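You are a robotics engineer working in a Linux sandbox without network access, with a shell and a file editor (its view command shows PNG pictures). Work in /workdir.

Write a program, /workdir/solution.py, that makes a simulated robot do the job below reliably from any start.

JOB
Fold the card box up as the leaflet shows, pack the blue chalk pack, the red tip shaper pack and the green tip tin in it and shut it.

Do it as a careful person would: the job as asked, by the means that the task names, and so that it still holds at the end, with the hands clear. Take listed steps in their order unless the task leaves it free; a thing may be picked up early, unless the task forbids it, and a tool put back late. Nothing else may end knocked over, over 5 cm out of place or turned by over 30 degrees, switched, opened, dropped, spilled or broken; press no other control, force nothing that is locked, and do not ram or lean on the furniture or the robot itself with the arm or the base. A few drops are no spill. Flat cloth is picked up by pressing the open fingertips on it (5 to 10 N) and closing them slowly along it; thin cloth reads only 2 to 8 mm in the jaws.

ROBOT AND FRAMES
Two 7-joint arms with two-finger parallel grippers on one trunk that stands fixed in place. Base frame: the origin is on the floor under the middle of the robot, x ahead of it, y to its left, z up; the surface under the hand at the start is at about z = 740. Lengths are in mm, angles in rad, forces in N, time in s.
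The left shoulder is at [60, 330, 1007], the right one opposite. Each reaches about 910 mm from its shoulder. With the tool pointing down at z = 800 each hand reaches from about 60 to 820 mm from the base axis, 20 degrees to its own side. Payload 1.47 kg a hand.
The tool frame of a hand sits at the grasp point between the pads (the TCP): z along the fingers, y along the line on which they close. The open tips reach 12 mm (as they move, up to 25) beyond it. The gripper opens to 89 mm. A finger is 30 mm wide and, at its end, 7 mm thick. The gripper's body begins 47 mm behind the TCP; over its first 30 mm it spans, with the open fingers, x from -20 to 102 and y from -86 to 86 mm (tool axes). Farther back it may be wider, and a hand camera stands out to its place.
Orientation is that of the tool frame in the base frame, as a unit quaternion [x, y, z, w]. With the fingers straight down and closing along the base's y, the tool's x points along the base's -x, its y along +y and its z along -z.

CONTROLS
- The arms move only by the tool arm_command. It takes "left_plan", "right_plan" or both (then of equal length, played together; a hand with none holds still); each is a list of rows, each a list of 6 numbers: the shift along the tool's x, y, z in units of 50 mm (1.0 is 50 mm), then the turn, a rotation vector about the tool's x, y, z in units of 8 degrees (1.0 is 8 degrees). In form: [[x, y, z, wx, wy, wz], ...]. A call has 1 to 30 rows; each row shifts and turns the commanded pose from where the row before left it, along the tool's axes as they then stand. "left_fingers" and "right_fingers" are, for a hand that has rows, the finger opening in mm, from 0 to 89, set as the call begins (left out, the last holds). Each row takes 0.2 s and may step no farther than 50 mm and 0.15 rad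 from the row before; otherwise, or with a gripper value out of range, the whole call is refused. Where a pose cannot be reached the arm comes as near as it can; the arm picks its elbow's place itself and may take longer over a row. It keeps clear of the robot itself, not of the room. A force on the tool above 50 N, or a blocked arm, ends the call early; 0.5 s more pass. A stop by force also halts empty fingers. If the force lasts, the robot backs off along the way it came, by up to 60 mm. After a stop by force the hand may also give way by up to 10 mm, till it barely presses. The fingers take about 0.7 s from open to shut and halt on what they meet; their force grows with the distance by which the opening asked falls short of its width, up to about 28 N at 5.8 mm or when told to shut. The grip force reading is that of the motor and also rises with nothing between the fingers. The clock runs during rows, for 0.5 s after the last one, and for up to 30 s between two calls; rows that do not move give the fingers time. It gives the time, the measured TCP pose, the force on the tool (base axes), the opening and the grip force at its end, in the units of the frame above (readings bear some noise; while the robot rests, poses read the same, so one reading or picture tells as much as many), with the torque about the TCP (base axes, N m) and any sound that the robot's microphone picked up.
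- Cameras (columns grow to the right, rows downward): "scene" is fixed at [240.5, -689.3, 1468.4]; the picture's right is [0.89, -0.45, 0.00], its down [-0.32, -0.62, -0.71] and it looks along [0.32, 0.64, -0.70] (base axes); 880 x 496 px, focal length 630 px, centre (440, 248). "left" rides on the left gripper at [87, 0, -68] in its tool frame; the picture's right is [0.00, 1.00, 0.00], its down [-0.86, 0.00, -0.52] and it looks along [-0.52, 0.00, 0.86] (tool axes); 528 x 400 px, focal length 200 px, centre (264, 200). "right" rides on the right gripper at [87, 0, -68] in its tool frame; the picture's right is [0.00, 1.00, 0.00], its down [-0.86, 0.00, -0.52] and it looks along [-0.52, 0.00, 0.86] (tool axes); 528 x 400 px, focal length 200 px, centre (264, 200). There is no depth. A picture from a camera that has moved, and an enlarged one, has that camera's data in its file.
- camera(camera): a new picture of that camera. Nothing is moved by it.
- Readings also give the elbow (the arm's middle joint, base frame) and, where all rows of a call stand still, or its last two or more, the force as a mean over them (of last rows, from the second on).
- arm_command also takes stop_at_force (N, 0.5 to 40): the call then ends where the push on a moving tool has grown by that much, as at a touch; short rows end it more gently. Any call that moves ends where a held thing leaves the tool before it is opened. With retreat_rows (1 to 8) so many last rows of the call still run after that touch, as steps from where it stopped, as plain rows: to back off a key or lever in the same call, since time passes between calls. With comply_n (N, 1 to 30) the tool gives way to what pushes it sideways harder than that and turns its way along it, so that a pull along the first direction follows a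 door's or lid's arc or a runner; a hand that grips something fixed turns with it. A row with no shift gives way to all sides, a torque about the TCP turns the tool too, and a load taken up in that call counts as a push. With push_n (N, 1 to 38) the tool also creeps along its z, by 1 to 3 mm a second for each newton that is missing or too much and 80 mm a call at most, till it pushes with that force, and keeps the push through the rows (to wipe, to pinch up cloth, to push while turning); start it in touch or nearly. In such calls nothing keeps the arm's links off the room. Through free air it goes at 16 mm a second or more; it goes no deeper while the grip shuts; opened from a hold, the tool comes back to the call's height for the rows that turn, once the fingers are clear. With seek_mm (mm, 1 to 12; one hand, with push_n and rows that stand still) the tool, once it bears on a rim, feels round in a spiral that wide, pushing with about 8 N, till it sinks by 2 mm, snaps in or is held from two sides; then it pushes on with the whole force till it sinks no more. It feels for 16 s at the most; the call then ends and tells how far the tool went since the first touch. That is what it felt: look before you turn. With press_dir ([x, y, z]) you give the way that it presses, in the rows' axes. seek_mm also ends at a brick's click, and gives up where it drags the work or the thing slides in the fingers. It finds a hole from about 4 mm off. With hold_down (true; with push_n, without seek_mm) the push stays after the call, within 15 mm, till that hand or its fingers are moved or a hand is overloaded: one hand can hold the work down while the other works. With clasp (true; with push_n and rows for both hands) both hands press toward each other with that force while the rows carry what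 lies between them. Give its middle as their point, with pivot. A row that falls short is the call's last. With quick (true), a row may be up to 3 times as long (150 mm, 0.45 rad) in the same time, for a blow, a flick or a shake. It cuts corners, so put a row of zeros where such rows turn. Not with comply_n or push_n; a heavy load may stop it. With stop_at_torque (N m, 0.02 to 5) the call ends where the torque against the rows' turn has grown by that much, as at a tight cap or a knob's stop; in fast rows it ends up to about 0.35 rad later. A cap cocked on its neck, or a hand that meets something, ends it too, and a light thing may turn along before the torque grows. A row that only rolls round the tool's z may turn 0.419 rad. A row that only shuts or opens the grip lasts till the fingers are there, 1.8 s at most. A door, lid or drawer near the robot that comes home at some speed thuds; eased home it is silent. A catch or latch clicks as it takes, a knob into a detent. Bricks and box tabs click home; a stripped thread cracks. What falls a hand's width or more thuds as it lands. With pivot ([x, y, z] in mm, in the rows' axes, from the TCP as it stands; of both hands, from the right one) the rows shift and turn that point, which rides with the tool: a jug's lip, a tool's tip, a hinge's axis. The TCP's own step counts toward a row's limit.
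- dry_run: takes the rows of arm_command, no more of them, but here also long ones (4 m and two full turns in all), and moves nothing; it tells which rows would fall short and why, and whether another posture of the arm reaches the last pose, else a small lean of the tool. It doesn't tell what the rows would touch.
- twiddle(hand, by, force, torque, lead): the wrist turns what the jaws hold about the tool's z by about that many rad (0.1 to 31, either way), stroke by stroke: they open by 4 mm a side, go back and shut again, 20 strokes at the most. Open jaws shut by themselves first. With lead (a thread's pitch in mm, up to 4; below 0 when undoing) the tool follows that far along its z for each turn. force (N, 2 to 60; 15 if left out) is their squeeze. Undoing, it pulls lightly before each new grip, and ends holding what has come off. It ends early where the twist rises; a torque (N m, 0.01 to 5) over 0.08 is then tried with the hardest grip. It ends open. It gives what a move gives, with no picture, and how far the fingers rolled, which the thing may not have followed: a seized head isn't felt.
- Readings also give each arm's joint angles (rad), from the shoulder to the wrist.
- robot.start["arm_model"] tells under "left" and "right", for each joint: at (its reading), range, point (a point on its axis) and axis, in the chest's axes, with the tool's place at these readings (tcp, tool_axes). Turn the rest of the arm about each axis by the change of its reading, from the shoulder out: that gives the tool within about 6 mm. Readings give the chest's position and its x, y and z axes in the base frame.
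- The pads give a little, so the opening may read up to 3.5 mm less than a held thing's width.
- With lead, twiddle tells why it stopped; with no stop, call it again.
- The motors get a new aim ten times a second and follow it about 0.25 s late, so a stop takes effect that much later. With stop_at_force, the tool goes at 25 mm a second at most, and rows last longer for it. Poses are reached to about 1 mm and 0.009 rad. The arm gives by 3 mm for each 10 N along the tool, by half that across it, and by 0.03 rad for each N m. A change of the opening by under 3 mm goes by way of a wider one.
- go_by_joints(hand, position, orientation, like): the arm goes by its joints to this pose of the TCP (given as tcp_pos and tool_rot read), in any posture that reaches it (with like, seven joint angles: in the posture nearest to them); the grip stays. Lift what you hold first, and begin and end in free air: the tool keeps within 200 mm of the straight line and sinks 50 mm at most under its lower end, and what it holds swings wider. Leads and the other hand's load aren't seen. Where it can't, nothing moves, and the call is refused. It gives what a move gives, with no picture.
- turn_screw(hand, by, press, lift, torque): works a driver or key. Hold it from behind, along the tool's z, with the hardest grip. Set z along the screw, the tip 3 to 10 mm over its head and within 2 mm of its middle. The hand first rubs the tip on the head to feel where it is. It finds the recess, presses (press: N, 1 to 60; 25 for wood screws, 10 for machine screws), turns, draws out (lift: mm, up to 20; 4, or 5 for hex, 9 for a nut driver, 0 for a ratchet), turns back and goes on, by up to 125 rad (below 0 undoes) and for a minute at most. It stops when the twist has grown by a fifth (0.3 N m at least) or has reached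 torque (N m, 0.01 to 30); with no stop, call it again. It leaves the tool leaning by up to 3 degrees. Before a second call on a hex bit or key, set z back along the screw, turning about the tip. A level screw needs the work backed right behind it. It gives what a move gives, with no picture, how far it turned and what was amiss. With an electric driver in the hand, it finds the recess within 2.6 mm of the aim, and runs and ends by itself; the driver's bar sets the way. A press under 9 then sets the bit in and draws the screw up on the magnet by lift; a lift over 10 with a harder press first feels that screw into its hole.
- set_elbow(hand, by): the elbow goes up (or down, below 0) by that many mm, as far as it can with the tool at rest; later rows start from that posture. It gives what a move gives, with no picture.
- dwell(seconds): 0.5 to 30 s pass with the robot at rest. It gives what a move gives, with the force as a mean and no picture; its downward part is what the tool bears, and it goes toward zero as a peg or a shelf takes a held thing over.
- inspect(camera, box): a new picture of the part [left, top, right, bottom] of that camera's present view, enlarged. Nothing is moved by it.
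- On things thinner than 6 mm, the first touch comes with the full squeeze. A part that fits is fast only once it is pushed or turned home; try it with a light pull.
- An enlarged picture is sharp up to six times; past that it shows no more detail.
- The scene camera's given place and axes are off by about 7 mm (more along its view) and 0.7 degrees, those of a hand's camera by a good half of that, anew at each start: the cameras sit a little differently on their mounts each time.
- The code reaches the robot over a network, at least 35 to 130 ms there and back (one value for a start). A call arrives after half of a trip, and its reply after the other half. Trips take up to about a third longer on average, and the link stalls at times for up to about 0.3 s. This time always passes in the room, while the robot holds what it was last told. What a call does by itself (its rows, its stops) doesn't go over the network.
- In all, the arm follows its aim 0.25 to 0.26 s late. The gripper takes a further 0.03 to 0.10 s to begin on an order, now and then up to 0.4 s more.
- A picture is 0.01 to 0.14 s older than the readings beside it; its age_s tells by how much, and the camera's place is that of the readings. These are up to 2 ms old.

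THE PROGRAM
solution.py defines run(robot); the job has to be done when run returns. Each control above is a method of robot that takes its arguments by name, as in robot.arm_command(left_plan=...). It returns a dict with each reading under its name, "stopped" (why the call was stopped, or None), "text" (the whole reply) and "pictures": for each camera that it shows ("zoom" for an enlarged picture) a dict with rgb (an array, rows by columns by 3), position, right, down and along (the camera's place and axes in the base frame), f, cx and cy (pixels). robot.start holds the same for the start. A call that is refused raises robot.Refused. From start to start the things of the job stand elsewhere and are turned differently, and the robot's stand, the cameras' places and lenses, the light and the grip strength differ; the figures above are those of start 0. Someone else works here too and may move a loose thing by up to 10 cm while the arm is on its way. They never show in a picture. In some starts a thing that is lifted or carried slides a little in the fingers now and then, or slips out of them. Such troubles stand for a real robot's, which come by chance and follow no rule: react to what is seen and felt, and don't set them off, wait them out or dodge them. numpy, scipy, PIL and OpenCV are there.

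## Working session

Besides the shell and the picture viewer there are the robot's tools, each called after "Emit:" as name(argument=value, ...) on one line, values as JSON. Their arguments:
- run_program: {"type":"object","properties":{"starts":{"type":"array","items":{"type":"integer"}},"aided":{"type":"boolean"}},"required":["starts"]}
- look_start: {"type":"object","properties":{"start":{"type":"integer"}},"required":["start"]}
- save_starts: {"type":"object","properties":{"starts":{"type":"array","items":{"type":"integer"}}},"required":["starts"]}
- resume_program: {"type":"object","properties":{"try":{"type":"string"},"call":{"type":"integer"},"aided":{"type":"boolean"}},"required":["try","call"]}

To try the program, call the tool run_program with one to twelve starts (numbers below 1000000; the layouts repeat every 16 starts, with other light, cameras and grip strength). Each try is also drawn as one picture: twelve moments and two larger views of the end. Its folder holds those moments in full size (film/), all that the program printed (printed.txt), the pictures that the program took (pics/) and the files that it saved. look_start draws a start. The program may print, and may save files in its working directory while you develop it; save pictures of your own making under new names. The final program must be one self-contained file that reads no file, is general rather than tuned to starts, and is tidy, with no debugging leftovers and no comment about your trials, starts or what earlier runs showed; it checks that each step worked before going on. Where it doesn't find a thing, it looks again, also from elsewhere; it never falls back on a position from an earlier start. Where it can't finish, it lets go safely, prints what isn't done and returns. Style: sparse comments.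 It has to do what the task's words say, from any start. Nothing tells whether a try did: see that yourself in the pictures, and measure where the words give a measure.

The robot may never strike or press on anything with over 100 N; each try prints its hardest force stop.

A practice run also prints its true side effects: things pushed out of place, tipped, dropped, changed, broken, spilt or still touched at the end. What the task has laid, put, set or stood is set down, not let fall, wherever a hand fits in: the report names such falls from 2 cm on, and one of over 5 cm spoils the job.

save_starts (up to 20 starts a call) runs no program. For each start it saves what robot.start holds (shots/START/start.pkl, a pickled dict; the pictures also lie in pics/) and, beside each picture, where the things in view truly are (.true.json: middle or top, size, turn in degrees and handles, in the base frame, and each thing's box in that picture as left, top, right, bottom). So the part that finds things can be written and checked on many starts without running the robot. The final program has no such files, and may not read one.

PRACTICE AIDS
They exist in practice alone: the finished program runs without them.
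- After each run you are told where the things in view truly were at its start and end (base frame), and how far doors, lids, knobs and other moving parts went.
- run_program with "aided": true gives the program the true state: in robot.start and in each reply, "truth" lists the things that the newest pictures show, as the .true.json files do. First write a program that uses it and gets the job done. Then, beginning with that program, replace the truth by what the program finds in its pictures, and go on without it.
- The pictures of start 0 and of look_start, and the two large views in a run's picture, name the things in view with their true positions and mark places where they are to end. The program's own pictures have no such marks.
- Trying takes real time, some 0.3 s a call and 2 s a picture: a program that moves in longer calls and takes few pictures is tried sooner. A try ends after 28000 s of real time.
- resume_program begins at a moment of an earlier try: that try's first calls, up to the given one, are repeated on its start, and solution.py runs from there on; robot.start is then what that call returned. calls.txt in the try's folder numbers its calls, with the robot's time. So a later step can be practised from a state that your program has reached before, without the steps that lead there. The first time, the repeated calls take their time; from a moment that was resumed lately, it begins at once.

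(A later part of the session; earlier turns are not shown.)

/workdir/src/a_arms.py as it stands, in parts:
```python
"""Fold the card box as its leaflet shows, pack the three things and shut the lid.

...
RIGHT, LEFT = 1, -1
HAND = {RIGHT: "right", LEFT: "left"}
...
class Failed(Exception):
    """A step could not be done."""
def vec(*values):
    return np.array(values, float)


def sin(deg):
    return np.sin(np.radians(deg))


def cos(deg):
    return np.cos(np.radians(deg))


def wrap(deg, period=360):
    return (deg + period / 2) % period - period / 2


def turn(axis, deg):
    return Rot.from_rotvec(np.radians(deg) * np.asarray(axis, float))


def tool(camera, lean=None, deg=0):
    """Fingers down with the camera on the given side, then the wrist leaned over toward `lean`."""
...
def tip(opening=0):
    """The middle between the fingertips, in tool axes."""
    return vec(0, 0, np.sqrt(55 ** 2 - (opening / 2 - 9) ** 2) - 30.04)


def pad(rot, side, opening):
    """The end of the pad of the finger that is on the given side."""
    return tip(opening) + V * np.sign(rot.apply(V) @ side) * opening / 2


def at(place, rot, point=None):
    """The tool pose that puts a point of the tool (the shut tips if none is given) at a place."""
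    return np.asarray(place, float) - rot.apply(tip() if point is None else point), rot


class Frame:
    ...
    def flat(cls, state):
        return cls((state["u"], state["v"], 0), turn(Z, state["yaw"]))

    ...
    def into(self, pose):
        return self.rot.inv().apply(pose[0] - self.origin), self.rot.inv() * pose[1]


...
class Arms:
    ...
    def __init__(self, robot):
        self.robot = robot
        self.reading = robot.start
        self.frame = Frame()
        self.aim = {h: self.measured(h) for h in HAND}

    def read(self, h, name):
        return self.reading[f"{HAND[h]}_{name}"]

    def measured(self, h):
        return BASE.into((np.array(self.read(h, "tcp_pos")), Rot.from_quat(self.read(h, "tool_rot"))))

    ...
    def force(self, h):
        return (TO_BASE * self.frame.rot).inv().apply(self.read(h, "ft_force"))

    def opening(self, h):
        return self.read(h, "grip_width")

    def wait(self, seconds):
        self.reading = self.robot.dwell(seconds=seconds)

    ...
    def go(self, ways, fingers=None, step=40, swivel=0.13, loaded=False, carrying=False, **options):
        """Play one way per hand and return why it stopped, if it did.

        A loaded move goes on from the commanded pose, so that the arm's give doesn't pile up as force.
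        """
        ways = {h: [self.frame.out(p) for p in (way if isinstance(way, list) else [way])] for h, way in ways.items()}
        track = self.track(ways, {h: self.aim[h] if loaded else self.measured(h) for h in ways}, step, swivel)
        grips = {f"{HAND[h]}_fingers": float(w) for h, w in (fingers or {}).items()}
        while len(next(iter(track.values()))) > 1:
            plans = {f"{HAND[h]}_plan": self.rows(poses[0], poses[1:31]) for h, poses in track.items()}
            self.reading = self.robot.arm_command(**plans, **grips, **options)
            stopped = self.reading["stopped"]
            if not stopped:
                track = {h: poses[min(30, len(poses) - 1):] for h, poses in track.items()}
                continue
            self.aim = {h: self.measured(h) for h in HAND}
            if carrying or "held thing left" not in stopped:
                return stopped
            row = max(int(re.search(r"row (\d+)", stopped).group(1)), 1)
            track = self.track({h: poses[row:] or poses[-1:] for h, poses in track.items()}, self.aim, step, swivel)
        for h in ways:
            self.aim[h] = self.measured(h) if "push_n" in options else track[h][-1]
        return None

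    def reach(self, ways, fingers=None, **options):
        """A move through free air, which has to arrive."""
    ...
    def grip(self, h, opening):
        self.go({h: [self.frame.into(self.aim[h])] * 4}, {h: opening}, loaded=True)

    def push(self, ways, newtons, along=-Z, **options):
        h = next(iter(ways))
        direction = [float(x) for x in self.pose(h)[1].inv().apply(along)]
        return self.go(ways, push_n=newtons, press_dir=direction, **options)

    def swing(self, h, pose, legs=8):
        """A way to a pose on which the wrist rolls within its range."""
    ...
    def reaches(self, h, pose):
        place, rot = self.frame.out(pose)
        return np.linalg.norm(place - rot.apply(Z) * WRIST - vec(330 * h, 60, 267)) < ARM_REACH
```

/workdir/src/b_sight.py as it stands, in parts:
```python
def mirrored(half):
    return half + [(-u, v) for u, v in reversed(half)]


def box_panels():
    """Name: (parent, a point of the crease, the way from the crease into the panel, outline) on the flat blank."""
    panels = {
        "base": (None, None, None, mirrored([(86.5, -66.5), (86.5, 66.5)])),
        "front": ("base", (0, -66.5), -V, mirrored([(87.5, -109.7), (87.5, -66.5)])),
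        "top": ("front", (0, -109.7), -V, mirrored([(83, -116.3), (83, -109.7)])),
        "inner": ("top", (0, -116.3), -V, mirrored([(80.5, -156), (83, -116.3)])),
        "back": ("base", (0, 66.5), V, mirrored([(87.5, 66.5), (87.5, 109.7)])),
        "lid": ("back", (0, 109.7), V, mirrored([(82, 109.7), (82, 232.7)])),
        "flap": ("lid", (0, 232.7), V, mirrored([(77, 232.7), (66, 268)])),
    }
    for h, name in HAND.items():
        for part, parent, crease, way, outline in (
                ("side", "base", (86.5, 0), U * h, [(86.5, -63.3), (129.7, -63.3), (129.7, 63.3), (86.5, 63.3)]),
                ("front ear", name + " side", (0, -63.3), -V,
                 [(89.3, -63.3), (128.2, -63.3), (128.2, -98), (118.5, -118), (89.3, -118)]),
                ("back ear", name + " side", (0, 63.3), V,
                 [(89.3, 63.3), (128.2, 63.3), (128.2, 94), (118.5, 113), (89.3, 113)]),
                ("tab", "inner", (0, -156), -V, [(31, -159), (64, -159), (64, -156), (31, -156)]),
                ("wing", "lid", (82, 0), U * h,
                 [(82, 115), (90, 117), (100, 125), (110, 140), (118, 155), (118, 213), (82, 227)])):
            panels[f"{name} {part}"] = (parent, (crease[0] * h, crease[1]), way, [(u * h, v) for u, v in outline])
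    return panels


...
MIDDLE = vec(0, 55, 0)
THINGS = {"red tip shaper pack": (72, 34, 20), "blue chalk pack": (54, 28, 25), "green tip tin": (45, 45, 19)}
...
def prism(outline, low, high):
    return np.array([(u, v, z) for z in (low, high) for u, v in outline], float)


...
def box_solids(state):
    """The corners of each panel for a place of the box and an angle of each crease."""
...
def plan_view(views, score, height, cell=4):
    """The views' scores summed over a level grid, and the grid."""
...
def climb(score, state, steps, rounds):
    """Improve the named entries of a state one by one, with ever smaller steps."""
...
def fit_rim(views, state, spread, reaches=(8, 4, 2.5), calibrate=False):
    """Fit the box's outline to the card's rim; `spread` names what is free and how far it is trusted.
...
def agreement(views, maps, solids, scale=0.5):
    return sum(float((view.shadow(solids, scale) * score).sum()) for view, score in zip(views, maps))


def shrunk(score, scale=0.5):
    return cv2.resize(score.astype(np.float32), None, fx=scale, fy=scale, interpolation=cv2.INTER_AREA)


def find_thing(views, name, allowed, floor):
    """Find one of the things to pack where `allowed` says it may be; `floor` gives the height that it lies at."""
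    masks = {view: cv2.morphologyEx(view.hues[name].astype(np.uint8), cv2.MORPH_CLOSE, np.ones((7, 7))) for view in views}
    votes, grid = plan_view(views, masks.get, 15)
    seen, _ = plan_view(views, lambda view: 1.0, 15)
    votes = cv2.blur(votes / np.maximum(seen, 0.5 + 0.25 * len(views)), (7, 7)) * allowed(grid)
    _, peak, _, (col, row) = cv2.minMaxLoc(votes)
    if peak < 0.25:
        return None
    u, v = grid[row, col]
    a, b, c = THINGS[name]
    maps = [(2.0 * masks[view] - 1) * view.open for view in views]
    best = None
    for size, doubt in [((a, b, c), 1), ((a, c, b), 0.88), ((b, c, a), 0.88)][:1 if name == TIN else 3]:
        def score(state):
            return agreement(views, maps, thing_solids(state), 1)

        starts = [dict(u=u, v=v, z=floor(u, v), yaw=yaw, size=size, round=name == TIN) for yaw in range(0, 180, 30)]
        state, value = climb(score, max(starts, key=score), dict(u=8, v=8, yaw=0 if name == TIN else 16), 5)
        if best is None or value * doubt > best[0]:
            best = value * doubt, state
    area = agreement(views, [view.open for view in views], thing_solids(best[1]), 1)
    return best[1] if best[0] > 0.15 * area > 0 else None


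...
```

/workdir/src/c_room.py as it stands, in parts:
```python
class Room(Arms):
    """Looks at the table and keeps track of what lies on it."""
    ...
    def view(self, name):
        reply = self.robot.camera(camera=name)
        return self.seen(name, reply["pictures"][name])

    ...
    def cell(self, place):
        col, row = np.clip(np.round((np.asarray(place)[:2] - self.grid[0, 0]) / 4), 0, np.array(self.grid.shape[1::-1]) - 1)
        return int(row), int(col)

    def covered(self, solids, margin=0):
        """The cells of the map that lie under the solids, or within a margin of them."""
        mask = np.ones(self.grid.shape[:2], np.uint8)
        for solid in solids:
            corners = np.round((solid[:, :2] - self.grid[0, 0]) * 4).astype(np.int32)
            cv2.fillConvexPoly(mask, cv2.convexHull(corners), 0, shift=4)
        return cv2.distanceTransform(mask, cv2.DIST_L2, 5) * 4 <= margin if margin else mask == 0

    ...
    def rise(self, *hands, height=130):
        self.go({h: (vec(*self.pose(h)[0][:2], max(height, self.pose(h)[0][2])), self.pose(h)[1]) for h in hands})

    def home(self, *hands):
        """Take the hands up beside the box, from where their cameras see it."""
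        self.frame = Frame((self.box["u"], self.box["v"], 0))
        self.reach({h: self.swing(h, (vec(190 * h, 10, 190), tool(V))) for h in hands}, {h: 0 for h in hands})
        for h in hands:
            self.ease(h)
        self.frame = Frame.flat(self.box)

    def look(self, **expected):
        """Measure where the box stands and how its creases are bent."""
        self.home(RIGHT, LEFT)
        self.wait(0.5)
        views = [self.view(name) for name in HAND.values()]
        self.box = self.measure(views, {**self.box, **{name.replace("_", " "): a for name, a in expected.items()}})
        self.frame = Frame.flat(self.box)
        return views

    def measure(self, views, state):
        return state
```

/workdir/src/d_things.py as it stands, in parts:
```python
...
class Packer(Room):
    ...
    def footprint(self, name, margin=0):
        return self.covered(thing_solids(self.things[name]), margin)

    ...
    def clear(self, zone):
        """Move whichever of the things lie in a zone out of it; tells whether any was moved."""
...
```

```bash
cd /workdir; cat > src/e_folds.py <<'EOF'


def ray(out, deg):
    """The direction of a panel that lay toward `out` and has risen by an angle."""
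    return out * cos(deg) + Z * sin(deg)


class Folder(Packer):
    """The moves that hold the box and bend its creases."""

    def hold(self, h, newtons=32):
        """Press the base onto the table."""
        rot, spot = tool(V, vec(0.5 * h, 0.85, 0), 24), vec(20 * h, 38, 9)
        self.reach({h: self.swing(h, at(spot + Z * 70, rot))}, {h: 0})
        self.reach({h: at(spot + Z * 6, rot)})
        self.go({h: at(spot - Z * 6, rot)}, step=3, stop_at_force=3)
        self.push({h: [self.pose(h)] * 8}, newtons, hold_down=True)

    def unhold(self, h):
        place, rot = self.pose(h)
        self.go({h: (place + Z * 30, rot)}, step=8)
        self.rise(h, height=100)

    def slide(self, h, shift):
        """Slide the box over the table by its base."""
        self.hold(h, 16)
        place, rot = self.pose(h)
        shift = self.frame.rot.inv().apply(shift) * (1 + 7 / np.linalg.norm(shift))
        self.push({h: (place + shift, rot)}, 16, step=12)
        self.go({h: (self.pose(h)[0] + Z * 16 - 6 * shift / np.linalg.norm(shift), rot)}, step=8)
        self.rise(h, height=100)

    def scoop(self, h, hinge, out, length, camera, top, pause=0):
        """Get a pad under a panel that overhangs the table and swing the panel up."""
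        rot = tool(camera, out, 30)

        def on(deg, radius, offset=0):
            return at(hinge + ray(out, deg) * radius + offset, rot, pad(rot, out, 80))

        self.reach({h: self.swing(h, on(0, length + 10, Z * 65))}, {h: 80})
        self.reach({h: [on(0, length + 10, Z * -2), on(0, length + 1, Z * -16)]}, step=15)
        self.go({h: [on(a, length - 4, 1.5 * ray(out, a - 90) - 14 * ray(out, 60)) for a in range(-3, 61, 6)]
                 + [on(a, length - 14, 1.5 * ray(out, a - 90)) for a in np.linspace(68, top, 5)]}, step=8)
        if pause:
            self.wait(pause)
        self.go({h: [on(top * 0.75, length - 8), on(top / 2, length - 3), on(top / 2 - 10, length + 8),
                     on(top / 2, length + 40)]}, step=12)

    def crease(self, h):
        """Lay a raised side over onto the base and press it there, so that it stays upright."""
        out = U * h
        hinge, rot = vec(86.5 * h, -15, 1.5), tool(V, out, 15)

        def on(deg, radius=30):
            return at(hinge + ray(out, deg) * radius + ray(out, deg - 90) * 7, rot)

        self.go({h: [at(hinge + out * 45 + Z * 65, rot)] * 2}, {h: 0})
        self.go({h: [on(40, 42), on(65), on(90), on(105), on(120), on(135, 28), on(145, 27)]}, step=8)
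        for _ in range(2):
            self.push({h: [self.pose(h)] * 30}, 22, ray(out, 250))
        self.go({h: (self.pose(h)[0] + ray(out, 60) * 22, self.pose(h)[1])}, step=6)
        self.go({h: [on(120), on(105), on(90), on(70), at(hinge + out * 22 + Z * 65, rot)]}, step=8)

    def sweep(self, h, end):
        """Bend an ear in, far past square; `end` is -1 at the front and 1 at the back."""
        def on(deg, z=9):
            normal = vec(h * cos(deg), end * sin(deg), 0)
            gap = 1.5 + max(np.abs(normal) @ (6.5, 15, 0), np.abs(normal) @ (12.5, 10, 0))
            return at(vec(86.5 * h, 63.3 * end, z) + 32 * vec(-h * sin(deg), end * cos(deg), 0) + gap * normal, tool(V))

        self.reach({h: self.swing(h, on(-70, 65))}, {h: 0})
        self.reach({h: on(-70)})
        self.go({h: [on(a) for a in np.linspace(-55, 152, 15)]}, step=8)
        self.wait(6)
        self.go({h: [on(a) for a in np.linspace(137, 65, 6)] + [on(65, 65)]}, step=12)

    def nudge(self, h):
        """Push a side square, so that its folded ear comes to stand on the base."""
        def on(u, z):
            return at(vec((u + 12.5) * h, -15, z), tool(V))

        self.go({h: [on(108, 65), on(108, 25)]})
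        self.go({h: [on(86, 25)] * 2}, step=8)
        self.go({h: [on(105, 25), on(105, 70)]}, step=20)

    def roll(self, h):
        """Stand the front wall up, roll its end over the ears and squeeze it in."""
        def lean(deg):
            return tool(U * h, -V, deg)

        rot, foot, top = lean(35), vec(0, -66.5, 1.5), vec(0, -66.5, 44.7)
        far, near = pad(rot, V, 45), pad(rot, -V, 45)
        self.reach({h: self.swing(h, at((0, -150, 90), rot, far))}, {h: 45})
        self.go({h: [at((0, -148, 50), rot, far)]
                 + [at(foot + 79 * ray(-V, a) - 9 * V, rot, far) for a in (45, 60, 75, 90)]}, step=8)
        self.go({h: [at(top + 36 * ray(-V, a) + 7 * ray(-V, a - 90), rot, far) for a in (105, 120, 135)]
                 + [at((0, -68, 31), rot, near)]}, step=5, loaded=True)
        for deg, z in ((33, 26), (28, 19), (18, 14), (8, 12)):
            self.go({h: at((0, -67.5, z), lean(deg), pad(rot, -V, 36))}, {h: 36}, step=4, loaded=True)
        self.go({h: [at((0, -58, 12), lean(4), tip(36)), at((0, -60, 10), lean(0), tip(10))]}, {h: 18}, step=4, loaded=True)
        self.grip(h, 0)
        for lift in range(3, 16, 3):
            self.go({h: at((0, -60, 10 + lift), lean(0), tip(10))}, loaded=True)
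        self.go({h: at((0, -62, 16), lean(0), tip(10))}, step=3, loaded=True)
        self.grip(h, 24)
        place = self.pose(h)[0]
        self.go({h: [(place + vec(0, -2, 20), lean(8)), (place + vec(0, -15, 55), lean(20))]}, step=15)

    def snap(self, h):
        """Press the rolled wall down till its tabs click into the base; tells how many clicks were heard."""
        rot, heard = tool(U * h, -V, 15), self.clicks
        self.go({h: [at((0, -66, 70), rot)] * 3}, {h: 0})
        self.go({h: at((0, -62, 53), rot)})
        for z in range(46, 33, -3):
            self.go({h: at((0, -62, z), rot)}, loaded=True)
            if self.force(h)[2] > 22:
                break
        self.go({h: at((0, -66, 80), rot)}, loaded=True)
        return self.clicks - heard

    def pinch_front(self, h):
        """Hold the box by its front wall."""
        rot, spot = tool(U * h, U * h, 25), vec(55 * h, -63.2, 24)
        self.reach({h: self.swing(h, at(spot - rot.apply(Z) * 70, rot))}, {h: 36})
        self.reach({h: at(spot, rot)})
        self.grip(h, 0)
        if not 6 < self.opening(h) < 14:
            raise Failed("the front wall is not between the fingers")
        self.go({h: at(spot - Z * 3, rot)}, loaded=True)
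        return at(spot, rot)

    def unpinch_front(self, h):
        self.aim[h] = self.measured(h)
        self.grip(h, 30)
        place, rot = self.pose(h)
        self.go({h: (place - rot.apply(Z) * 60, rot)})

    def lift_lid(self, h):
        """Tip the box with the other hand, reach under the lid and swing it up with the back wall."""
        held, rot, edge = self.pinch_front(-h), tool(-U * h, U * h, 55), vec(0, -68, 0)

        def tipped(*angles):
            return [Frame(edge, turn(U, a)).out((held[0] - edge, held[1])) for a in angles]

        def on(u, v, z):
            return at((u * h, v, z), rot)

        self.reach({h: self.swing(h, on(150, 175, 90))}, {h: 0})
        self.go({-h: tipped(5, 10, 15)}, step=5, loaded=True)
        self.go({h: [on(150, 175, 22), on(88, 175, 22)]}, step=20)
        self.go({h: [on(88, 175, 32), on(85, 170, 45), on(80, 163, 58)], -h: tipped(10, 5, 0)}, step=6, loaded=True)
        for way in (((150, 75), (130, 92)), ((105, 104), (80, 110)), ((58, 111), (36, 106))):
            self.go({h: [on(72, v, z) for v, z in way]}, step=8)
        self.wait(6)
        self.go({h: [on(72, v, z) for v, z in ((60, 112), (90, 112), (130, 108), (170, 98))]}, step=15)
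        self.go({h: on(160, 170, 130)})
        self.unpinch_front(-h)

    def lid_frame(self):
        """At the lid's hinge, with z along the lid."""
        back = self.box["back"]
        return Frame(vec(0, 66.5, 1.5) + 43.2 * ray(V, back), turn(U, back + self.box["lid"] - 88))

    def pinch_lid(self, h):
        """Hold the raised lid by its upper corner."""
        def on(u, z):
            return self.lid_frame().out(at((u * h, 0, z), tool(U * h, U * h, 35)))

        self.reach({h: self.swing(h, on(150, 150))}, {h: 80})
        self.reach({h: [on(80, 146), on(46, 100)]})
        self.grip(h, 0)
        if not 1.5 < self.opening(h) < 12:
            raise Failed("the lid is not between the fingers")

    def leave_lid(self, h, opening, *shifts):
        place, rot = self.pose(h)
        way = [(place + self.lid_frame().rot.apply((u * h, v, z)), rot) for u, v, z in shifts]
        self.go({h: way[:1] * 4}, {h: opening})
        self.go({h: way[1:]})

    def curl(self, h):
        """Bend a wing right over onto the lid and squeeze its crease."""
        def on(u, depth, opening=0):
            return self.lid_frame().out(at(((82 + u) * h, -depth, 84), tool(U * h, U * h, 50), tip(opening) - U * 15))

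        self.reach({h: self.swing(h, on(90, -25))}, {h: 0})
        self.reach({h: on(20, -25)})
        self.go({h: [on(20, 20), on(16, 27)]}, step=7)
        self.go({h: [on(0, 28), on(-20, 26), on(-24, 15)]}, step=6, loaded=True)
        self.wait(2)
        self.go({h: [on(-20, 26), on(0, 28), on(42, 28)]}, step=15, loaded=True)
        self.go({h: [on(42, 0, 44)] * 2}, {h: 44})
        self.go({h: on(0, 0, 44)}, step=6)
        self.go({h: on(-30, 0, 44)}, step=6, loaded=True)
        self.go({h: [on(-30, 1.5, 6)] * 5}, {h: 0}, loaded=True)
        self.wait(7)

    def bend_flap(self, h):
        """Bend the flap only just past square: its spring is what keeps the lid shut."""
        def on(u, up, depth):
            return self.lid_frame().out(at((u * h, -depth, 123 + up), tool(U * h, U * h, 40), tip() + U * 15))

        self.reach({h: self.swing(h, on(100, 20, -25))}, {h: 0})
        self.reach({h: on(30, 20, -25)})
        self.go({h: [on(30, 20, 20), on(30, 16, 27), on(30, -11, 28)]}, step=7)
        self.wait(5)
        self.go({h: [on(30, 0, 30), on(30, 30, 28), on(140, 40, 28)]})

    def tuck(self, h):
        """Swing the lid down with one hand, while the other holds the box back and steers the flap in."""
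        def front(v, z, lean, opening, u=44):
            return at((u * h, v, z), tool(-V, -V, lean), tip(opening) - U * 14)

        def back(v, z, roll=36, u=56):
            return at((u * h, v, z), turn(U, -roll) * tool(-U * h, U * h, 55), tip(72) + vec(-13, 36 * h, 0))

        self.reach({-h: self.swing(-h, front(-85, 90, 25, 60)), h: self.swing(h, back(205, 55, u=150))}, {-h: 60, h: 72})
        self.go({-h: [front(-85, 38, 25, 60), front(-69, 38, 25, 60)], h: [back(205, 50, u=150), back(205, 50)]}, step=20)
        self.go({h: back(133, 56)}, step=8)
        self.go({h: back(95, 55)}, step=8)
        self.go({h: [back(78, 47), back(69, 33)]}, step=5, loaded=True)
        self.go({-h: [front(-95, 42, 25, 30), front(-100, 66, 0, 30), front(-86, 66, -12, 30)]}, {-h: 30})
        self.go({-h: [front(-72, 62, -12, 30), front(-62, 56, -6, 30), front(-49, 52, 5, 30)]}, step=4, loaded=True)
        self.go({h: [back(68.5, 33, 26), back(68.5, 33, 15)]}, swivel=0.04, loaded=True)
        self.go({-h: front(-85, 56, 5, 30)})
        self.go({h: back(68.5, 33, 7)}, swivel=0.04, loaded=True)
        place, rot = self.pose(h)
        self.go({h: [(place + vec(0, 5, 25), rot), (place + vec(100 * h, 0, 60), rot)], -h: front(-85, 110, 5, 30)})
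EOF
cat > src/f_job.py <<'EOF'


DRAG_SPOTS = [vec(u * h, v, 3) for u, v in ((108, -88), (108, 86), (99, 184)) for h in HAND]


class Job(Folder):
    """The steps of the leaflet, each checked in pictures and tried again if need be."""

    def until(self, done, work, tries=3, **expected):
        expected = {name.replace("_", " "): angle for name, angle in expected.items()}
        trouble = "it did not stay as it should"
        for _ in range(tries):
            if done():
                return
            try:
                work()
            except Failed as error:
                trouble = error
                self.withdraw()
            self.look(expected)
        if not done():
            raise Failed(trouble)

    def withdraw(self):
        """Let go of whatever the hands have and take them up."""
        for h in sorted(HAND, key=lambda h: -self.pose(h)[0][2]):
            self.aim[h] = self.measured(h)
            if self.opening(h) > 1.5:
                self.grip(h, min(self.opening(h) + 25, 88))
            place, rot = self.pose(h)
            self.go({h: (place - rot.apply(Z) * 50, rot)}, step=15)
            self.rise(h, height=200)

    def course(self, middle):
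        """The blank's states on its way to the table's edge, where its front overhangs."""
        start, roll = Frame.flat(self.box).out((MIDDLE, tool(V)))[0], -wrap(self.box["yaw"])
        shift = vec(middle, self.edge + 45, 0) + MIDDLE - start
        states = []
        for k in np.linspace(0, 1, int(np.linalg.norm(shift) / 12 + abs(roll) / 5) + 2):
            u, v, _ = start + shift * k - turn(Z, roll * (k - 1)).apply(MIDDLE)
            states.append(dict(self.box, u=u, v=v, yaw=roll * (k - 1)))
        return states

    def workspace(self, middle):
        """The part of the table that the blank and the hands will pass over."""
        strip = prism(mirrored([(170, 0), (170, 420)]), 0, 0) + vec(middle, self.edge, 0)
        return self.covered([strip] + [solid for state in self.course(middle) for solid in box_solids(state)], 14)

    def drag(self, middle):
        """Pull the blank along its course, as far as two fingertips on it can go."""
        def ways(spots):
            way = {RIGHT: [], LEFT: []}
            for state in self.course(middle):
                poses = [at(Frame.flat(state).out((spot, tool(V)))[0], tool(V)) for spot in spots]
                if poses[0][0][0] - poses[1][0][0] < 150 or not all(
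                        self.table[self.cell(pose[0])] > 16 and self.reaches(h, pose) for h, pose in zip(HAND, poses)):
                    break
                for h, pose in zip(HAND, poses):
                    way[h].append(pose)
            return way

        self.frame = Frame()
        way = max((ways((a, b)) for a in DRAG_SPOTS for b in DRAG_SPOTS),
                  key=lambda way: len(way[LEFT]) - sum(np.linalg.norm(way[h][0][0] - (120 * h, 470, 0))
                                                       for h in HAND if way[h]) / 1000)
        if len(way[LEFT]) < 2:
            raise Failed("the blank is out of reach")
        self.reach({h: self.swing(h, (way[h][0][0] + Z * 110, tool(V))) for h in HAND}, {RIGHT: 0, LEFT: 0})
        self.reach({h: (way[h][0][0] + Z * 4, tool(V)) for h in HAND})
        self.push({h: [self.pose(h)] * 10 for h in HAND}, 14)
        for h in HAND:
            places = [vec(*place[:2], self.pose(h)[0][2]) for place, _ in way[h]]
            last = places[-1] - places[-2]
            way[h] = [(place, tool(V)) for place in places[1:] + [places[-1] + 6 * last / np.linalg.norm(last)]]
        self.push(way, 14, step=15)
        self.rise(RIGHT, LEFT, height=110)

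    def lay_out(self):
        def trouble(middle):
            zone = self.workspace(middle)
            return (sum((self.footprint(name) & zone).any() for name in THINGS) + abs(middle) / 100
                    + (zone & (self.room < 4) & ~np.any([self.footprint(name, 30) for name in THINGS], 0)).sum() / 50)

        def work():
            if not self.clear(self.workspace(middle)):
                self.drag(middle)

        middle = min(range(-40, 41, 20), key=trouble)
        self.until(lambda: abs(self.box["u"] - middle) < 15 and abs(self.box["v"] - self.edge - 46) < 7
                   and abs(wrap(self.box["yaw"])) < 3.5, work, 12)

    def place(self, v, tolerance):
        """Slide the box to a distance from the robot."""
        self.until(lambda: abs(self.box["v"] - v) < tolerance, lambda: self.slide(LEFT, V * (v - self.box["v"])), 4)

    def raise_sides(self):
        def work():
            self.hold(-h)
            if self.box[side] < 40:
                rim = self.frame.into((vec(self.box["u"] + 130 * h, self.edge, 0), tool(V)))[0][1]
                self.scoop(h, vec(86.5 * h, rim - 22, 1.5), U * h, 43.2, V, 120)
            self.crease(h)
            self.home(h)
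            self.unhold(-h)

        for h, name in HAND.items():
            side = name + " side"
            self.until(lambda: self.box[side] > 72, work, **{side: 83, name + " front ear": -45, name + " back ear": -45})

    def fold_front_ears(self):
        def work():
            self.hold(-h)
            self.sweep(h, -1)
            self.nudge(h)
            self.home(h)
            self.unhold(-h)

        for h, name in HAND.items():
            ear = name + " front ear"
            self.until(lambda: self.box[ear] > 65, work, **{ear: 86, name + " side": 92})

    def raise_front(self):
        def work():
            self.hold(LEFT)
            self.scoop(RIGHT, vec(0, -66.5, 1.5), -V, 89.5, U, 88, 3)
            self.home(RIGHT)
            self.unhold(LEFT)

        self.place(self.edge + 122, 9)
        self.until(lambda: self.box["front"] > 28, work, front=43)

    def lock_front(self):
        def work():
            self.hold(LEFT)
            self.roll(RIGHT)
            self.snap(RIGHT)
            self.home(RIGHT)
            self.unhold(LEFT)

        self.place(max(self.edge + 88, 460), 12)
        self.until(lambda: self.box["front"] > 80, work, front=89, top=84, inner=95)

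    def fold_back_ears(self):
        def work():
            self.pinch_front(-h)
            self.sweep(h, 1)
            self.home(h)
            self.unpinch_front(-h)

        for h, name in HAND.items():
            ear = name + " back ear"
            self.until(lambda: self.box[ear] > 65, work, **{ear: 88})

    def raise_back(self):
        self.until(lambda: self.box["back"] + self.box["lid"] > 50, lambda: self.lift_lid(LEFT), back=46, lid=19)

    def fold_lid_edges(self):
        def work():
            self.pinch_lid(-h)
            self.curl(h)
            self.leave_lid(-h, 70, (0, 0, 0), (34, 0, 46), (110, 0, 50))
            if h == LEFT and self.box["flap"] < 45:
                self.bend_flap(-h)
            self.leave_lid(h, 85, (0, -6, 0), (90, -6, 30))

        h = RIGHT
        self.until(lambda: self.box["right wing"] > 88, work, right_wing=102)
        h = LEFT
        self.until(lambda: self.box["left wing"] > 88 and self.box["flap"] > 45, work, left_wing=102, flap=59)

    def shut(self):
        self.until(lambda: self.box["back"] + self.box["lid"] > 173, lambda: self.tuck(LEFT), 4, back=88, lid=92, flap=86)


STEPS = [("find the blank and the things", Job.survey), ("lay the blank out", Job.lay_out),
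         ("raise the sides", Job.raise_sides), ("fold the front ears in", Job.fold_front_ears),
         ("raise the front wall", Job.raise_front), ("lock the front wall", Job.lock_front),
         ("fold the back ears in", Job.fold_back_ears), ("raise the back wall", Job.raise_back),
         ("fold the lid's wings and flap", Job.fold_lid_edges), ("pack the things", Job.pack), ("shut the lid", Job.shut)]


def run(robot):
    job = Job(robot)
    for k, (what, step) in enumerate(STEPS):
        try:
            step(job)
        except (Failed, robot.Refused) as error:
            job.withdraw()
            print(f"Could not {what}: {error}. Not done: {'; '.join(what for what, _ in STEPS[k:])}.")
            return
    print("The box is folded, packed and shut.")
EOF
python3 - <<'EOF'
import re
p='/workdir/src/a_arms.py';s=open(p).read()
s=s.replace("""        self.frame = Frame()
        self.aim = {h: self.measured(h) for h in HAND}

    def read""","""        self.frame = Frame()
        self.aim = {h: self.measured(h) for h in HAND}
        self.clicks = 0

    def read""")
s=s.replace("""            stopped = self.reading["stopped"]
""","""            self.clicks += "".join(re.findall(r"heard: .*", self.reading["text"])).count("click")
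            stopped = self.reading["stopped"]
""")
open(p,'w').write(s)
p='/workdir/src/c_room.py';s=open(p).read()
s=s[:s.index("    def look(self")]+'''    def look(self, expected=None):
        """Measure where the box stands, how its creases are bent and where the things lie."""
        self.home(RIGHT, LEFT)
        self.wait(0.5)
        views = [self.view(name) for name in HAND.values()]
        self.box = measure(views, self.box, expected or {})
        self.frame = Frame.flat(self.box)
        return views
'''
open(p,'w').write(s)
p='/workdir/src/b_sight.py';s=open(p).read()
s=s.replace('''def find_thing(views''','''def measure(views, before, expected):
    """The box's state, given what it was before a move and the angles that the move was to leave."""
    maps = [shrunk((2.0 * view.card - 1) * view.clear) for view in views]

    def score(state):
        return agreement(views, maps, box_solids(state))

    steps = dict(u=8, v=8, yaw=4, **{name: 16 for name in expected})
    shifts = [dict(before, u=before["u"] + u, v=before["v"] + v, yaw=before["yaw"] + yaw)
              for u in range(-120, 121, 40) for v in range(-160, 161, 40) for yaw in (-30, 0, 30)]
    starts = [max((dict(state, **angles) for state in shifts), key=score) for angles in ({}, expected)]
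    state, _ = max((climb(score, start, steps, 3) for start in starts), key=lambda found: found[1])
    spread = dict(u=20, v=20, yaw=10, **{name: 10 for name in expected})
    return fit_rim(views, state, spread, (4, 2.5))[0]


def find_thing(views''')
open(p,'w').write(s)
EOF
python3 - <<'EOF'
import json,glob
T=json.load(open('/workdir/shots/11/pics/000_scene.true.json'))['things']
for t in T[:20]: print({k:v for k,v in t.items() if k!='box'})
EOF
```

```text
{'name': 'card box', 'centre': [529.0, 9.0, 741.0], 'size': [173.0, 133.0, 3.0], 'yaw': -78.0, 'tilt': 0, 'foot_top_z': [740.0, 743.0]}
{'name': 'blue chalk pack', 'centre': [512.0, 270.0, 752.0], 'size': [54.0, 28.0, 25.0], 'yaw': -150.0, 'tilt': 0, 'foot_top_z': [740.0, 765.0]}
{'name': 'card box inside', 'top': [530.0, 9.0, 743.0], 'size': [146.0, 96.0], 'yaw': -78.0}
{'name': 'red tip shaper pack', 'centre': [631.0, 245.0, 750.0], 'size': [72.0, 34.0, 20.0], 'yaw': -20.0, 'tilt': 0, 'foot_top_z': [740.0, 760.0]}
{'name': 'green tip tin', 'centre': [673.0, -188.0, 749.0], 'size': [45.0, 45.0, 19.0], 'yaw': 111.0, 'tilt': 0, 'foot_top_z': [740.0, 759.0]}
{'name': 'card box left side', 'centre': [507.0, 114.0, 741.0], 'moves': 'turns', 'axis': [0.98, 0.2, 0.0], 'pivot': [511.0, 93.0, 741.0], 'now': 0.0, 'shut_open': [90.0, 0.0]}
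{'name': 'card box left front ear', 'centre': [418.0, 96.0, 741.0], 'handles': [[400.0, 83.0, 741.0]], 'moves': 'turns', 'axis': [-0.2, 0.98, 0.0], 'pivot': [445.0, 102.0, 741.0], 'now': -0.0, 'shut_open': [90.0, 0.0]}
{'name': 'card box left back ear', 'centre': [592.0, 132.0, 741.0], 'handles': [[612.0, 127.0, 741.0]], 'moves': 'turns', 'axis': [0.2, -0.98, 0.0], 'pivot': [568.0, 128.0, 741.0], 'now': 0.0, 'shut_open': [90.0, 0.0]}
{'name': 'card box right front ear', 'centre': [462.0, -116.0, 741.0], 'handles': [[441.0, -116.0, 741.0]], 'moves': 'turns', 'axis': [-0.2, 0.98, 0.0], 'pivot': [489.0, -111.0, 741.0], 'now': -0.0, 'shut_open': [90.0, 0.0]}
{'name': 'card box right side', 'centre': [551.0, -97.0, 741.0], 'moves': 'turns', 'axis': [-0.98, -0.2, 0.0], 'pivot': [546.0, -76.0, 741.0], 'now': 0.0, 'shut_open': [90.0, 0.0]}
{'name': 'card box inner wall', 'centre': [394.0, -20.0, 741.0], 'handles': [[381.0, -22.0, 741.0]], 'moves': 'turns', 'axis': [-0.2, 0.98, 0.0], 'pivot': [415.0, -15.0, 741.0], 'now': 0.0, 'shut_open': [90.0, 0.0]}
{'name': 'card box wall top', 'centre': [418.0, -15.0, 741.0], 'moves': 'turns', 'axis': [-0.2, 0.98, 0.0], 'pivot': [421.0, -14.0, 741.0], 'now': -0.0, 'shut_open': [90.0, 0.0]}
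{'name': 'card box front wall', 'centre': [442.0, -10.0, 741.0], 'moves': 'turns', 'axis': [-0.2, 0.98, 0.0], 'pivot': [464.0, -5.0, 741.0], 'now': -0.0, 'shut_open': [90.0, 0.0]}
{'name': 'card box left lid wing', 'centre': [679.0, 140.0, 741.0], 'handles': [[686.0, 153.0, 741.0]], 'moves': 'turns', 'axis': [0.98, 0.2, 0.0], 'pivot': [680.0, 124.0, 741.0], 'now': 0.0, 'shut_open': [90.0, 0.0]}
{'name': 'card box back wall', 'centre': [615.0, 27.0, 741.0], 'moves': 'turns', 'axis': [0.2, -0.98, 0.0], 'pivot': [594.0, 22.0, 741.0], 'now': -0.0, 'shut_open': [90.0, 0.0]}
{'name': 'card box right back ear', 'centre': [637.0, -79.0, 741.0], 'handles': [[653.0, -71.0, 741.0]], 'moves': 'turns', 'axis': [0.2, -0.98, 0.0], 'pivot': [613.0, -85.0, 741.0], 'now': 0.0, 'shut_open': [90.0, 0.0]}
```

```bash
cd /workdir; cat > dev/spy.py <<'EOF'


# ---- dev only ----
import pickle, sys, time, traceback, base64, zlib
TRUE = {'front wall': 'front', 'wall top': 'top', 'inner wall': 'inner', 'back wall': 'back', 'lid flap': 'flap',
        'left lid wing': 'left wing', 'right lid wing': 'right wing'}
ABBR = {'left side': 'LS', 'right side': 'RS', 'left front ear': 'LFE', 'right front ear': 'RFE', 'left back ear': 'LBE', 'right back ear': 'RBE',
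        'front': 'FW', 'top': 'WT', 'inner': 'IW', 'back': 'BW', 'lid': 'LID', 'left wing': 'LW', 'right wing': 'RW', 'flap': 'FL'}
LOG = open('log.txt', 'w')
def say(*a): print(*a, file=LOG, flush=True)
class Spy:
    def __init__(s, robot, n=0):
        s.rb, s.start, s.Refused, s.n, s.T, s.job, s.last, s.pics, s.t = robot, robot.start, robot.Refused, n, {}, None, {}, [], 0
        s.take(robot.start)
    def take(s, r):
        for t in r.get('truth') or []: s.T[t['name']] = t
    def true(s):
        if 'card box' not in s.T: return None
        b = s.T['card box']; st = dict(FLAT, u=-b['centre'][1], v=b['centre'][0], yaw=wrap(b['yaw'] + 90), tilt=b['tilt'])
        for k, t in s.T.items():
            if k.startswith('card box ') and 'now' in t: st[TRUE.get(k[9:], k[9:])] = t['now']
        return st
    def __getattr__(s, name):
        def call(**kw):
            s.n += 1
            try: r = getattr(s.rb, name)(**kw)
            except s.Refused as e:
                say(s.n, 'REFUSED', name, str(e)[:200]); raise
            s.take(r); j = s.job
            if name == 'camera':
                s.pics.append(r['pictures'][kw['camera']]); return r
            f = sys._getframe(1); who = []
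            while f and len(who) < 2:
                if f.f_code.co_name not in ('go', 'reach', 'push', 'wait', 'until', 'work', '<lambda>', 'call'): who.append(f'{f.f_code.co_name}')
                f = f.f_back
            j.reading = r; s.t = r['time_s']; o = f"{s.n} {r['time_s']:.0f}s {'<'.join(who)}:"
            fm = lambda x: ','.join(f'{a:.0f}' for a in x)
            for h in HAND:
                if HAND[h] + '_plan' in kw or kw.get('hand') == HAND[h]:
                    o += f" {HAND[h][0].upper()}({fm(j.pose(h)[0])}) F({fm(j.force(h))}) w{j.opening(h):.0f}"
            if r['stopped']: o += ' STOP ' + r['stopped'][11:75]
            for l in r['text'].split('\n'):
                if any(k in l for k in ('heard', 'short')): o += ' [' + l[:170] + ']'
            st = s.true()
            if st:
                o += ' |'
                for k, a in ABBR.items():
                    if abs(st[k] - s.last.get(k, 0)) > 1.5: o += f' {a}={st[k]:.0f}'; s.last[k] = st[k]
                if j.box:
                    d = Frame.flat(j.box).rot.inv().apply((st['u'] - j.box['u'], st['v'] - j.box['v'], 0))
                    o += f" b({d[0]:.0f},{d[1]:.0f},{wrap(st['yaw'] - j.box['yaw']):.0f}{',t%d' % st['tilt'] if st['tilt'] else ''})"
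            say(o)
            return r
        return call
KEEP = ('fix', 'cast', 'box', 'edge', 'grid', 'table', 'room', 'things')
def checkpoint(job, k):
    st = {a: getattr(job, a) for a in KEEP}
    for a in ('table', 'room'):
        if st[a] is not None: st[a] = np.minimum(st[a], 250).astype(np.uint8)
    st['grid'] = None
    pickle.dump((k, job.robot.n, st), open(f'ck_{k:02d}_{job.robot.n}.pkl', 'wb'))
_seen = Room.seen
def seen(self, name, picture):
    view = _seen(self, name, picture)
    hand = next(((self.measured(h), self.opening(h)) for h in HAND if HAND[h] == name), None)
    view.raw = (name, {k: picture[k] for k in ('rgb', 'position', 'right', 'down', 'along', 'f', 'cx', 'cy')}, self.fix[name], self.cast.get(name),
                hand and ((hand[0][0], hand[0][1].as_quat()), hand[1]))
    return view
Room.seen = seen
_measure = measure
def measure(views, before, expected):
    t0 = time.process_time(); got = _measure(views, before, expected); st = SPY.true()
    pickle.dump(([v.raw for v in views], before, expected, st, got, SPY.job.things), open(f'look_{SPY.n:04d}.pkl', 'wb'))
    o = f"LOOK {SPY.n} ({got['u']:.0f},{got['v']:.0f},{got['yaw']:.0f})"
    if st: o += f" err({got['u'] - st['u']:.1f},{got['v'] - st['v']:.1f},{wrap(got['yaw'] - st['yaw']):.1f})"
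    for k, a in ABBR.items():
        if k in expected or (st and abs(st[k] - got[k]) > 6): o += f" {a}={got[k]:.0f}" + (f"/{st[k]:.0f}" if st else '')
    say(o, f'{time.process_time() - t0:.1f}s')
    if CHEAT and st:
        got = {k: st[k] for k in got}
    return got
_find_thing = find_thing
def find_thing(views, name, allowed, floor):
    got = _find_thing(views, name, allowed, floor); t = SPY.T.get(name)
    pickle.dump(([v.raw for v in views], name, t, got), open(f'thing_{SPY.n:04d}_{name[:3]}.pkl', 'wb')) if SAVE else None
    o = f"THING {SPY.n} {name[:4]} n={len(views)} " + (f"({got['u']:.0f},{got['v']:.0f},{got['yaw']:.0f}) {got['size']}" if got else 'none')
    if got and t: o += f" err({got['u'] + t['centre'][1]:.1f},{got['v'] - t['centre'][0]:.1f},{wrap(got['yaw'] - t['yaw'] - 90, 180):.0f})"
    say(o)
    return got
def run(robot):
    global SPY
    k0, n, st = pickle.loads(zlib.decompress(base64.b64decode(STATE))) if STATE else (0, 0, None)
    SPY = Spy(robot, n); t0 = time.time()
    if 'left_tcp_pos' not in robot.start: SPY.start = robot.dwell(seconds=0.5); SPY.n += 1; SPY.take(SPY.start)
    job = SPY.job = Job(SPY)
    if st:
        for a, x in st.items(): setattr(job, a, x)
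        job.grid = plan_view([], None, 0)[1]; job.table, job.room = job.table.astype(np.float32), job.room.astype(np.float32)
        job.frame = Frame.flat(job.box)
    _look = job.look
    def look(*a, **kw):
        r = _look(*a, **kw); checkpoint(job, k); return r
    job.look = look
    for k, (what, step) in enumerate(STEPS):
        if k < k0: continue
        if k > LAST: break
        say('STEP', k, what); checkpoint(job, k)
        try:
            step(job)
            if k == 0:
                t = SPY.true()
                say('SURVEY edge', job.edge, {a: round(job.box[a] - (t[a] if t else 0), 1) for a in ('u', 'v', 'yaw')}, {a: np.round(f, 2).tolist() for a, f in job.fix.items()})
        except (Failed, robot.Refused) as error:
            print('FAILED', k, what, error, 'call', SPY.n); job.withdraw(); break
        except Exception:
            print('CRASH', k, traceback.format_exc()[-700:]); break
    print(f'end step {k} calls {SPY.n} t {SPY.t:.0f}s real {time.time() - t0:.0f}s')
EOF
cat > build.py <<'EOF'
"""build.py final | dev [cheat] [save] [last=N] [ck=path] [x=extra.py]"""
import sys,glob,zlib,base64
a=sys.argv[1:];src=''.join(open(f).read() for f in sorted(glob.glob('/workdir/src/[a-z]_*.py')))
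if a[0]=='dev':
    o=dict(x.split('=') for x in a if '=' in x)
    st=base64.b64encode(zlib.compress(open(o['ck'],'rb').read(),9)).decode() if 'ck' in o else ''
    src+=f"\nCHEAT={'cheat' in a}\nSAVE={'save' in a}\nLAST={o.get('last',99)}\nSTATE={st!r}\n"+open('/workdir/dev/spy.py').read()
    if 'x' in o: src+=open(o['x']).read()
compile(src,'solution.py','exec')
open('/workdir/solution.py','w').write(src);print(len(src.split('\n')),'lines')
EOF
python3 build.py dev cheat save; python3 -m pyflakes solution.py 2>/dev/null | head
```

```text
1331 lines
```

Emit:
run_program(starts=[11], aided=true)

```text
start 11: the program ran to its end; ended at 1078 s after 552 calls; force stops 0; side effects: none; picture: runs/040_start11/film.png
truly, at the start (base frame, mm): card box middle [529.0, 9.0, 741.0], turned -78.0 degrees; blue chalk pack middle [512.0, 270.0, 752.0], turned -150.0 degrees; card box inside top [530.0, 9.0, 743.0], turned -78.0 degrees; red tip shaper pack middle [631.0, 245.0, 750.0], turned -20.0 degrees; green tip tin middle [673.0, -188.0, 749.0], turned 111.0 degrees; card box left side middle [507.0, 114.0, 741.0], turned to 0.0 degrees (shut 90.0, open 0.0); card box left front ear middle [418.0, 96.0, 741.0], turned to -0.0 degrees (shut 90.0, open 0.0); card box left back ear middle [592.0, 132.0, 741.0], turned to 0.0 degrees (shut 90.0, open 0.0); card box right front ear middle [462.0, -116.0, 741.0], turned to -0.0 degrees (shut 90.0, open 0.0); card box right side middle [551.0, -97.0, 741.0], turned to 0.0 degrees (shut 90.0, open 0.0); card box inner wall middle [394.0, -20.0, 741.0], turned to 0.0 degrees (shut 90.0, open 0.0); card box wall top middle [418.0, -15.0, 741.0], turned to -0.0 degrees (shut 90.0, open 0.0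); card box front wall middle [442.0, -10.0, 741.0], turned to -0.0 degrees (shut 90.0, open 0.0); card box left lid wing middle [679.0, 140.0, 741.0], turned to 0.0 degrees (shut 90.0, open 0.0); card box back wall middle [615.0, 27.0, 741.0], turned to -0.0 degrees (shut 90.0, open 0.0); card box right back ear middle [637.0, -79.0, 741.0], turned to 0.0 degrees (shut 90.0, open 0.0)
truly, at the end (base frame, mm): card box middle [462.0, 1.0, 741.0], turned -89.0 degrees; blue chalk pack middle [438.0, 33.0, 755.0], turned -89.0 degrees; card box inside top [464.0, 1.0, 743.0], turned -89.0 degrees; red tip shaper pack middle [489.0, 32.0, 753.0], turned 92.0 degrees; green tip tin middle [467.0, -42.0, 752.0], turned -62.0 degrees; screw-on tip middle [536.0, -425.0, 755.0], turned -90.0 degrees; cracked ferrule middle [583.0, -425.0, 759.0], turned -90.0 degrees; brass collar middle [536.0, -475.0, 753.0], turned -90.0 degrees; tip parts board middle [558.0, -450.0, 747.0], turned -90.0 degrees; new ferrule middle [583.0, -475.0, 759.0], turned -90.0 degrees; card box left lid wing middle [568.0, 81.0, 839.0], turned to 103.4 degrees (shut 90.0, open 0.0); card box right lid wing middle [570.0, -76.0, 839.0], turned to 103.1 degrees (shut 90.0, open 0.0); card box right side middle [464.0, -85.0, 763.0], turned to 90.2 degrees (shut 90.0, open 0.0); card box left side middle [461.0, 87.0, 763.0], turned to 90.2 degrees (shut 90.0, open 0.0); card box left back ear middle [525.0, 64.0, 763.0], turned to 89.3 degrees (shut 90.0, open 0.0); card box right back ear middle [528.0, -60.0, 763.0], turned to 86.6 degrees (shut 90.0, open 0.0)
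truly, parts that move: card box left side turns from 90 (shut) to 0 (open) degrees: 0 at the start, 0 to 160.9 on the way, 90.2 at the end; card box left front ear turns from 90 (shut) to 0 (open) degrees: -0 at the start, -78.9 to 145.7 on the way, 89.6 at the end; card box left back ear turns from 90 (shut) to 0 (open) degrees: 0 at the start, -78.9 to 152.8 on the way, 89.3 at the end; card box right front ear turns from 90 (shut) to 0 (open) degrees: -0 at the start, -78.9 to 139.6 on the way, 89.5 at the end; card box right side turns from 90 (shut) to 0 (open) degrees: 0 at the start, 0 to 160.8 on the way, 90.2 at the end; card box inner wall turns from 90 (shut) to 0 (open) degrees: 0 at the start, 0 to 110.2 on the way, 96.5 at the end; card box wall top turns from 90 (shut) to 0 (open) degrees: -0 at the start, -0 to 98 on the way, 82.4 at the end; card box front wall turns from 90 (shut) to 0 (open) degrees: -0 at the start, -1.4 to 90.7 on the way, 89.4 at the end
solution.py:585: RuntimeWarning: overflow encountered in multiply
  return cv2.distanceTransform(mask, cv2.DIST_L2, 5) * 4 <= margin if margin else mask == 0
FAILED 9 pack the things the green tip tin was not found call 548
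end step 9 calls 552 t 1078s real 1422s
```

```bash
cd /workdir; grep -E "^(LOOK|THING|SURVEY|STEP)" runs/040_start11/log.txt | cut -c1-200; ls runs | tail -3; du -sh runs/040_start11
```

```text
STEP 0 find the blank and the things
THING 13 red  n=8 (-246,630,70) (72, 34, 20) err(-1.0,-1.0,0)
THING 13 blue n=8 (-270,511,120) (54, 28, 25) err(0.5,-1.0,0)
THING 13 gree n=8 (188,675,30) (45, 45, 19) err(-0.5,2.0,9)
SURVEY edge 347.00891604523815 {'u': np.float64(1.2), 'v': np.float64(-1.2), 'yaw': np.float64(-0.0)} {'scene': [0.0, 0.0, 0.0, 0.0, 0.0, 0.0], 'right': [-0.71, 0.4, -0.06, 0.18, -0.06, 0.39], 'left':
STEP 1 lay the blank out
THING 17 gree n=1 none
THING 23 gree n=2 none
THING 27 gree n=2 none
THING 32 gree n=2 (190,674,30) (45, 45, 19) err(2.5,1.0,9)
THING 38 gree n=1 none
THING 43 gree n=2 none
THING 47 gree n=2 none
THING 52 gree n=2 (190,672,0) (45, 45, 19) err(2.5,-0.5,-21)
THING 57 gree n=1 (188,672,30) (45, 45, 19) err(0.5,-1.0,9)
THING 67 gree n=1 none
THING 72 gree n=2 none
THING 76 gree n=2 none
THING 81 gree n=2 (237,676,0) (45, 45, 19) err(0.0,3.0,-22)
LOOK 88 (-8,529,12) err(1.0,-0.2,-0.0) 3.0s
LOOK 98 (6,394,1) err(1.6,-0.9,-0.2) 3.3s
STEP 2 raise the sides
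LOOK 121 (5,398,-0) err(0.2,-0.1,-0.2) RS=84/83 RFE=-46/-45 RBE=-45/-45 3.2s
LOOK 144 (5,400,1) err(0.5,-0.5,0.2) LS=85/82 LFE=-45/-45 LBE=69/-45 2.9s
STEP 3 fold the front ears in
LOOK 164 (6,403,1) err(0.5,0.3,-0.0) RS=93/92 RFE=81/81 4.0s
LOOK 183 (5,405,1) err(-0.1,0.4,0.2) LS=94/92 LFE=84/84 3.4s
STEP 4 raise the front wall
LOOK 194 (6,464,-0) err(0.4,0.7,0.7) 2.1s
LOOK 211 (7,466,-0) err(0.4,-1.3,0.7) FW=42/40 2.6s
STEP 5 lock the front wall
LOOK 249 (9,469,-0) err(1.0,1.1,0.8) RFE=82/90 FW=88/89 WT=69/81 IW=95/98 3.4s
STEP 6 fold the back ears in
LOOK 266 (11,466,-1) err(0.7,-0.6,-0.2) RBE=88/85 3.3s
LOOK 283 (10,469,-1) err(0.9,-1.0,0.2) LBE=106/90 3.4s
STEP 7 raise the back wall
LOOK 304 (9,469,-2) err(0.3,-0.8,0.1) BW=50/46 LID=16/19 3.3s
STEP 8 fold the lid's wings and flap
LOOK 327 (10,470,-1) err(0.5,-1.0,-0.2) RW=76/103 2.4s
LOOK 355 (11,472,-1) err(0.8,0.2,0.5) LW=88/104 FL=59/60 3.0s
STEP 9 pack the things
LOOK 359 (10,472,-1) err(0.5,-0.4,0.6) 2.1s
THING 359 red  n=2 (-248,631,76) (72, 34, 20) err(-3.0,0.0,6)
THING 359 blue n=2 (-270,511,121) (54, 28, 25) err(0.0,-1.0,1)
THING 359 gree n=2 none
THING 363 gree n=2 none
THING 367 gree n=2 none
THING 372 gree n=2 (236,676,30) (45, 45, 19) err(-0.5,3.0,8)
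THING 377 red  n=1 (-246,629,71) (72, 34, 20) err(-1.5,-2.0,1)
LOOK 393 (27,469,-9) err(0.4,0.3,0.6) 3.6s
THING 393 red  n=2 (-246,630,74) (72, 34, 20) err(-1.5,-1.0,2)
THING 393 blue n=2 (-270,511,121) (54, 28, 25) err(0.0,-1.0,1)
THING 393 gree n=2 none
THING 397 gree n=2 none
THING 401 gree n=2 none
THING 406 gree n=2 (236,676,0) (45, 45, 19) err(-0.5,3.5,-22)
THING 411 red  n=1 (-245,628,72) (72, 34, 20) err(-1.0,-3.0,0)
LOOK 426 (31,470,-11) err(0.6,0.1,-0.0) 2.7s
THING 426 red  n=2 (4,500,-8) (72, 34, 20) err(-0.5,-0.5,2)
THING 426 blue n=2 (-270,511,121) (54, 28, 25) err(0.5,-1.0,1)
THING 426 gree n=2 none
THING 430 gree n=2 none
THING 434 gree n=2 none
THING 439 gree n=2 (237,676,30) (45, 45, 19) err(0.0,3.0,8)
THING 445 blue n=1 (-269,510,121) (54, 28, 25) err(1.0,-2.0,1)
LOOK 459 (30,469,-11) err(0.0,-0.1,0.3) 2.4s
THING 459 red  n=2 (4,501,-9) (72, 34, 20) err(-1.0,-1.0,1)
THING 459 blue n=2 (-8,450,-13) (54, 28, 25) err(0.5,-2.5,-2)
THING 459 gree n=2 none
THING 463 gree n=2 none
THING 467 gree n=2 none
THING 472 gree n=2 (237,677,0) (45, 45, 19) err(0.0,4.0,-22)
THING 477 gree n=1 (238,672,0) (45, 45, 19) err(0.5,-1.0,-22)
LOOK 493 (-1,462,1) err(0.1,-0.3,-0.2) 3.3s
THING 493 red  n=2 (-32,487,3) (72, 34, 20) err(-0.5,-2.0,1)
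THING 493 blue n=2 (-34,436,0) (54, 28, 25) err(-1.0,-2.0,-1)
THING 493 gree n=2 none
THING 497 gree n=2 none
THING 501 gree n=2 none
THING 506 gree n=2 (176,566,30) (45, 45, 19) err(6.0,-4.5,63)
THING 511 gree n=1 (170,569,0) (45, 45, 19) err(0.0,-2.0,33)
LOOK 524 (-1,462,1) err(0.3,0.0,0.1) 2.6s
THING 524 red  n=2 (-32,488,3) (72, 34, 20) err(0.0,-1.0,1)
THING 524 blue n=2 (-34,436,4) (54, 28, 25) err(-1.0,-1.5,3)
THING 524 gree n=2 none
THING 528 gree n=2 none
THING 532 gree n=2 none
THING 537 gree n=2 none
THING 543 gree n=2 none
THING 548 gree n=2 none
037_start11
038_start11
040_start11
138M	runs/040_start11
```

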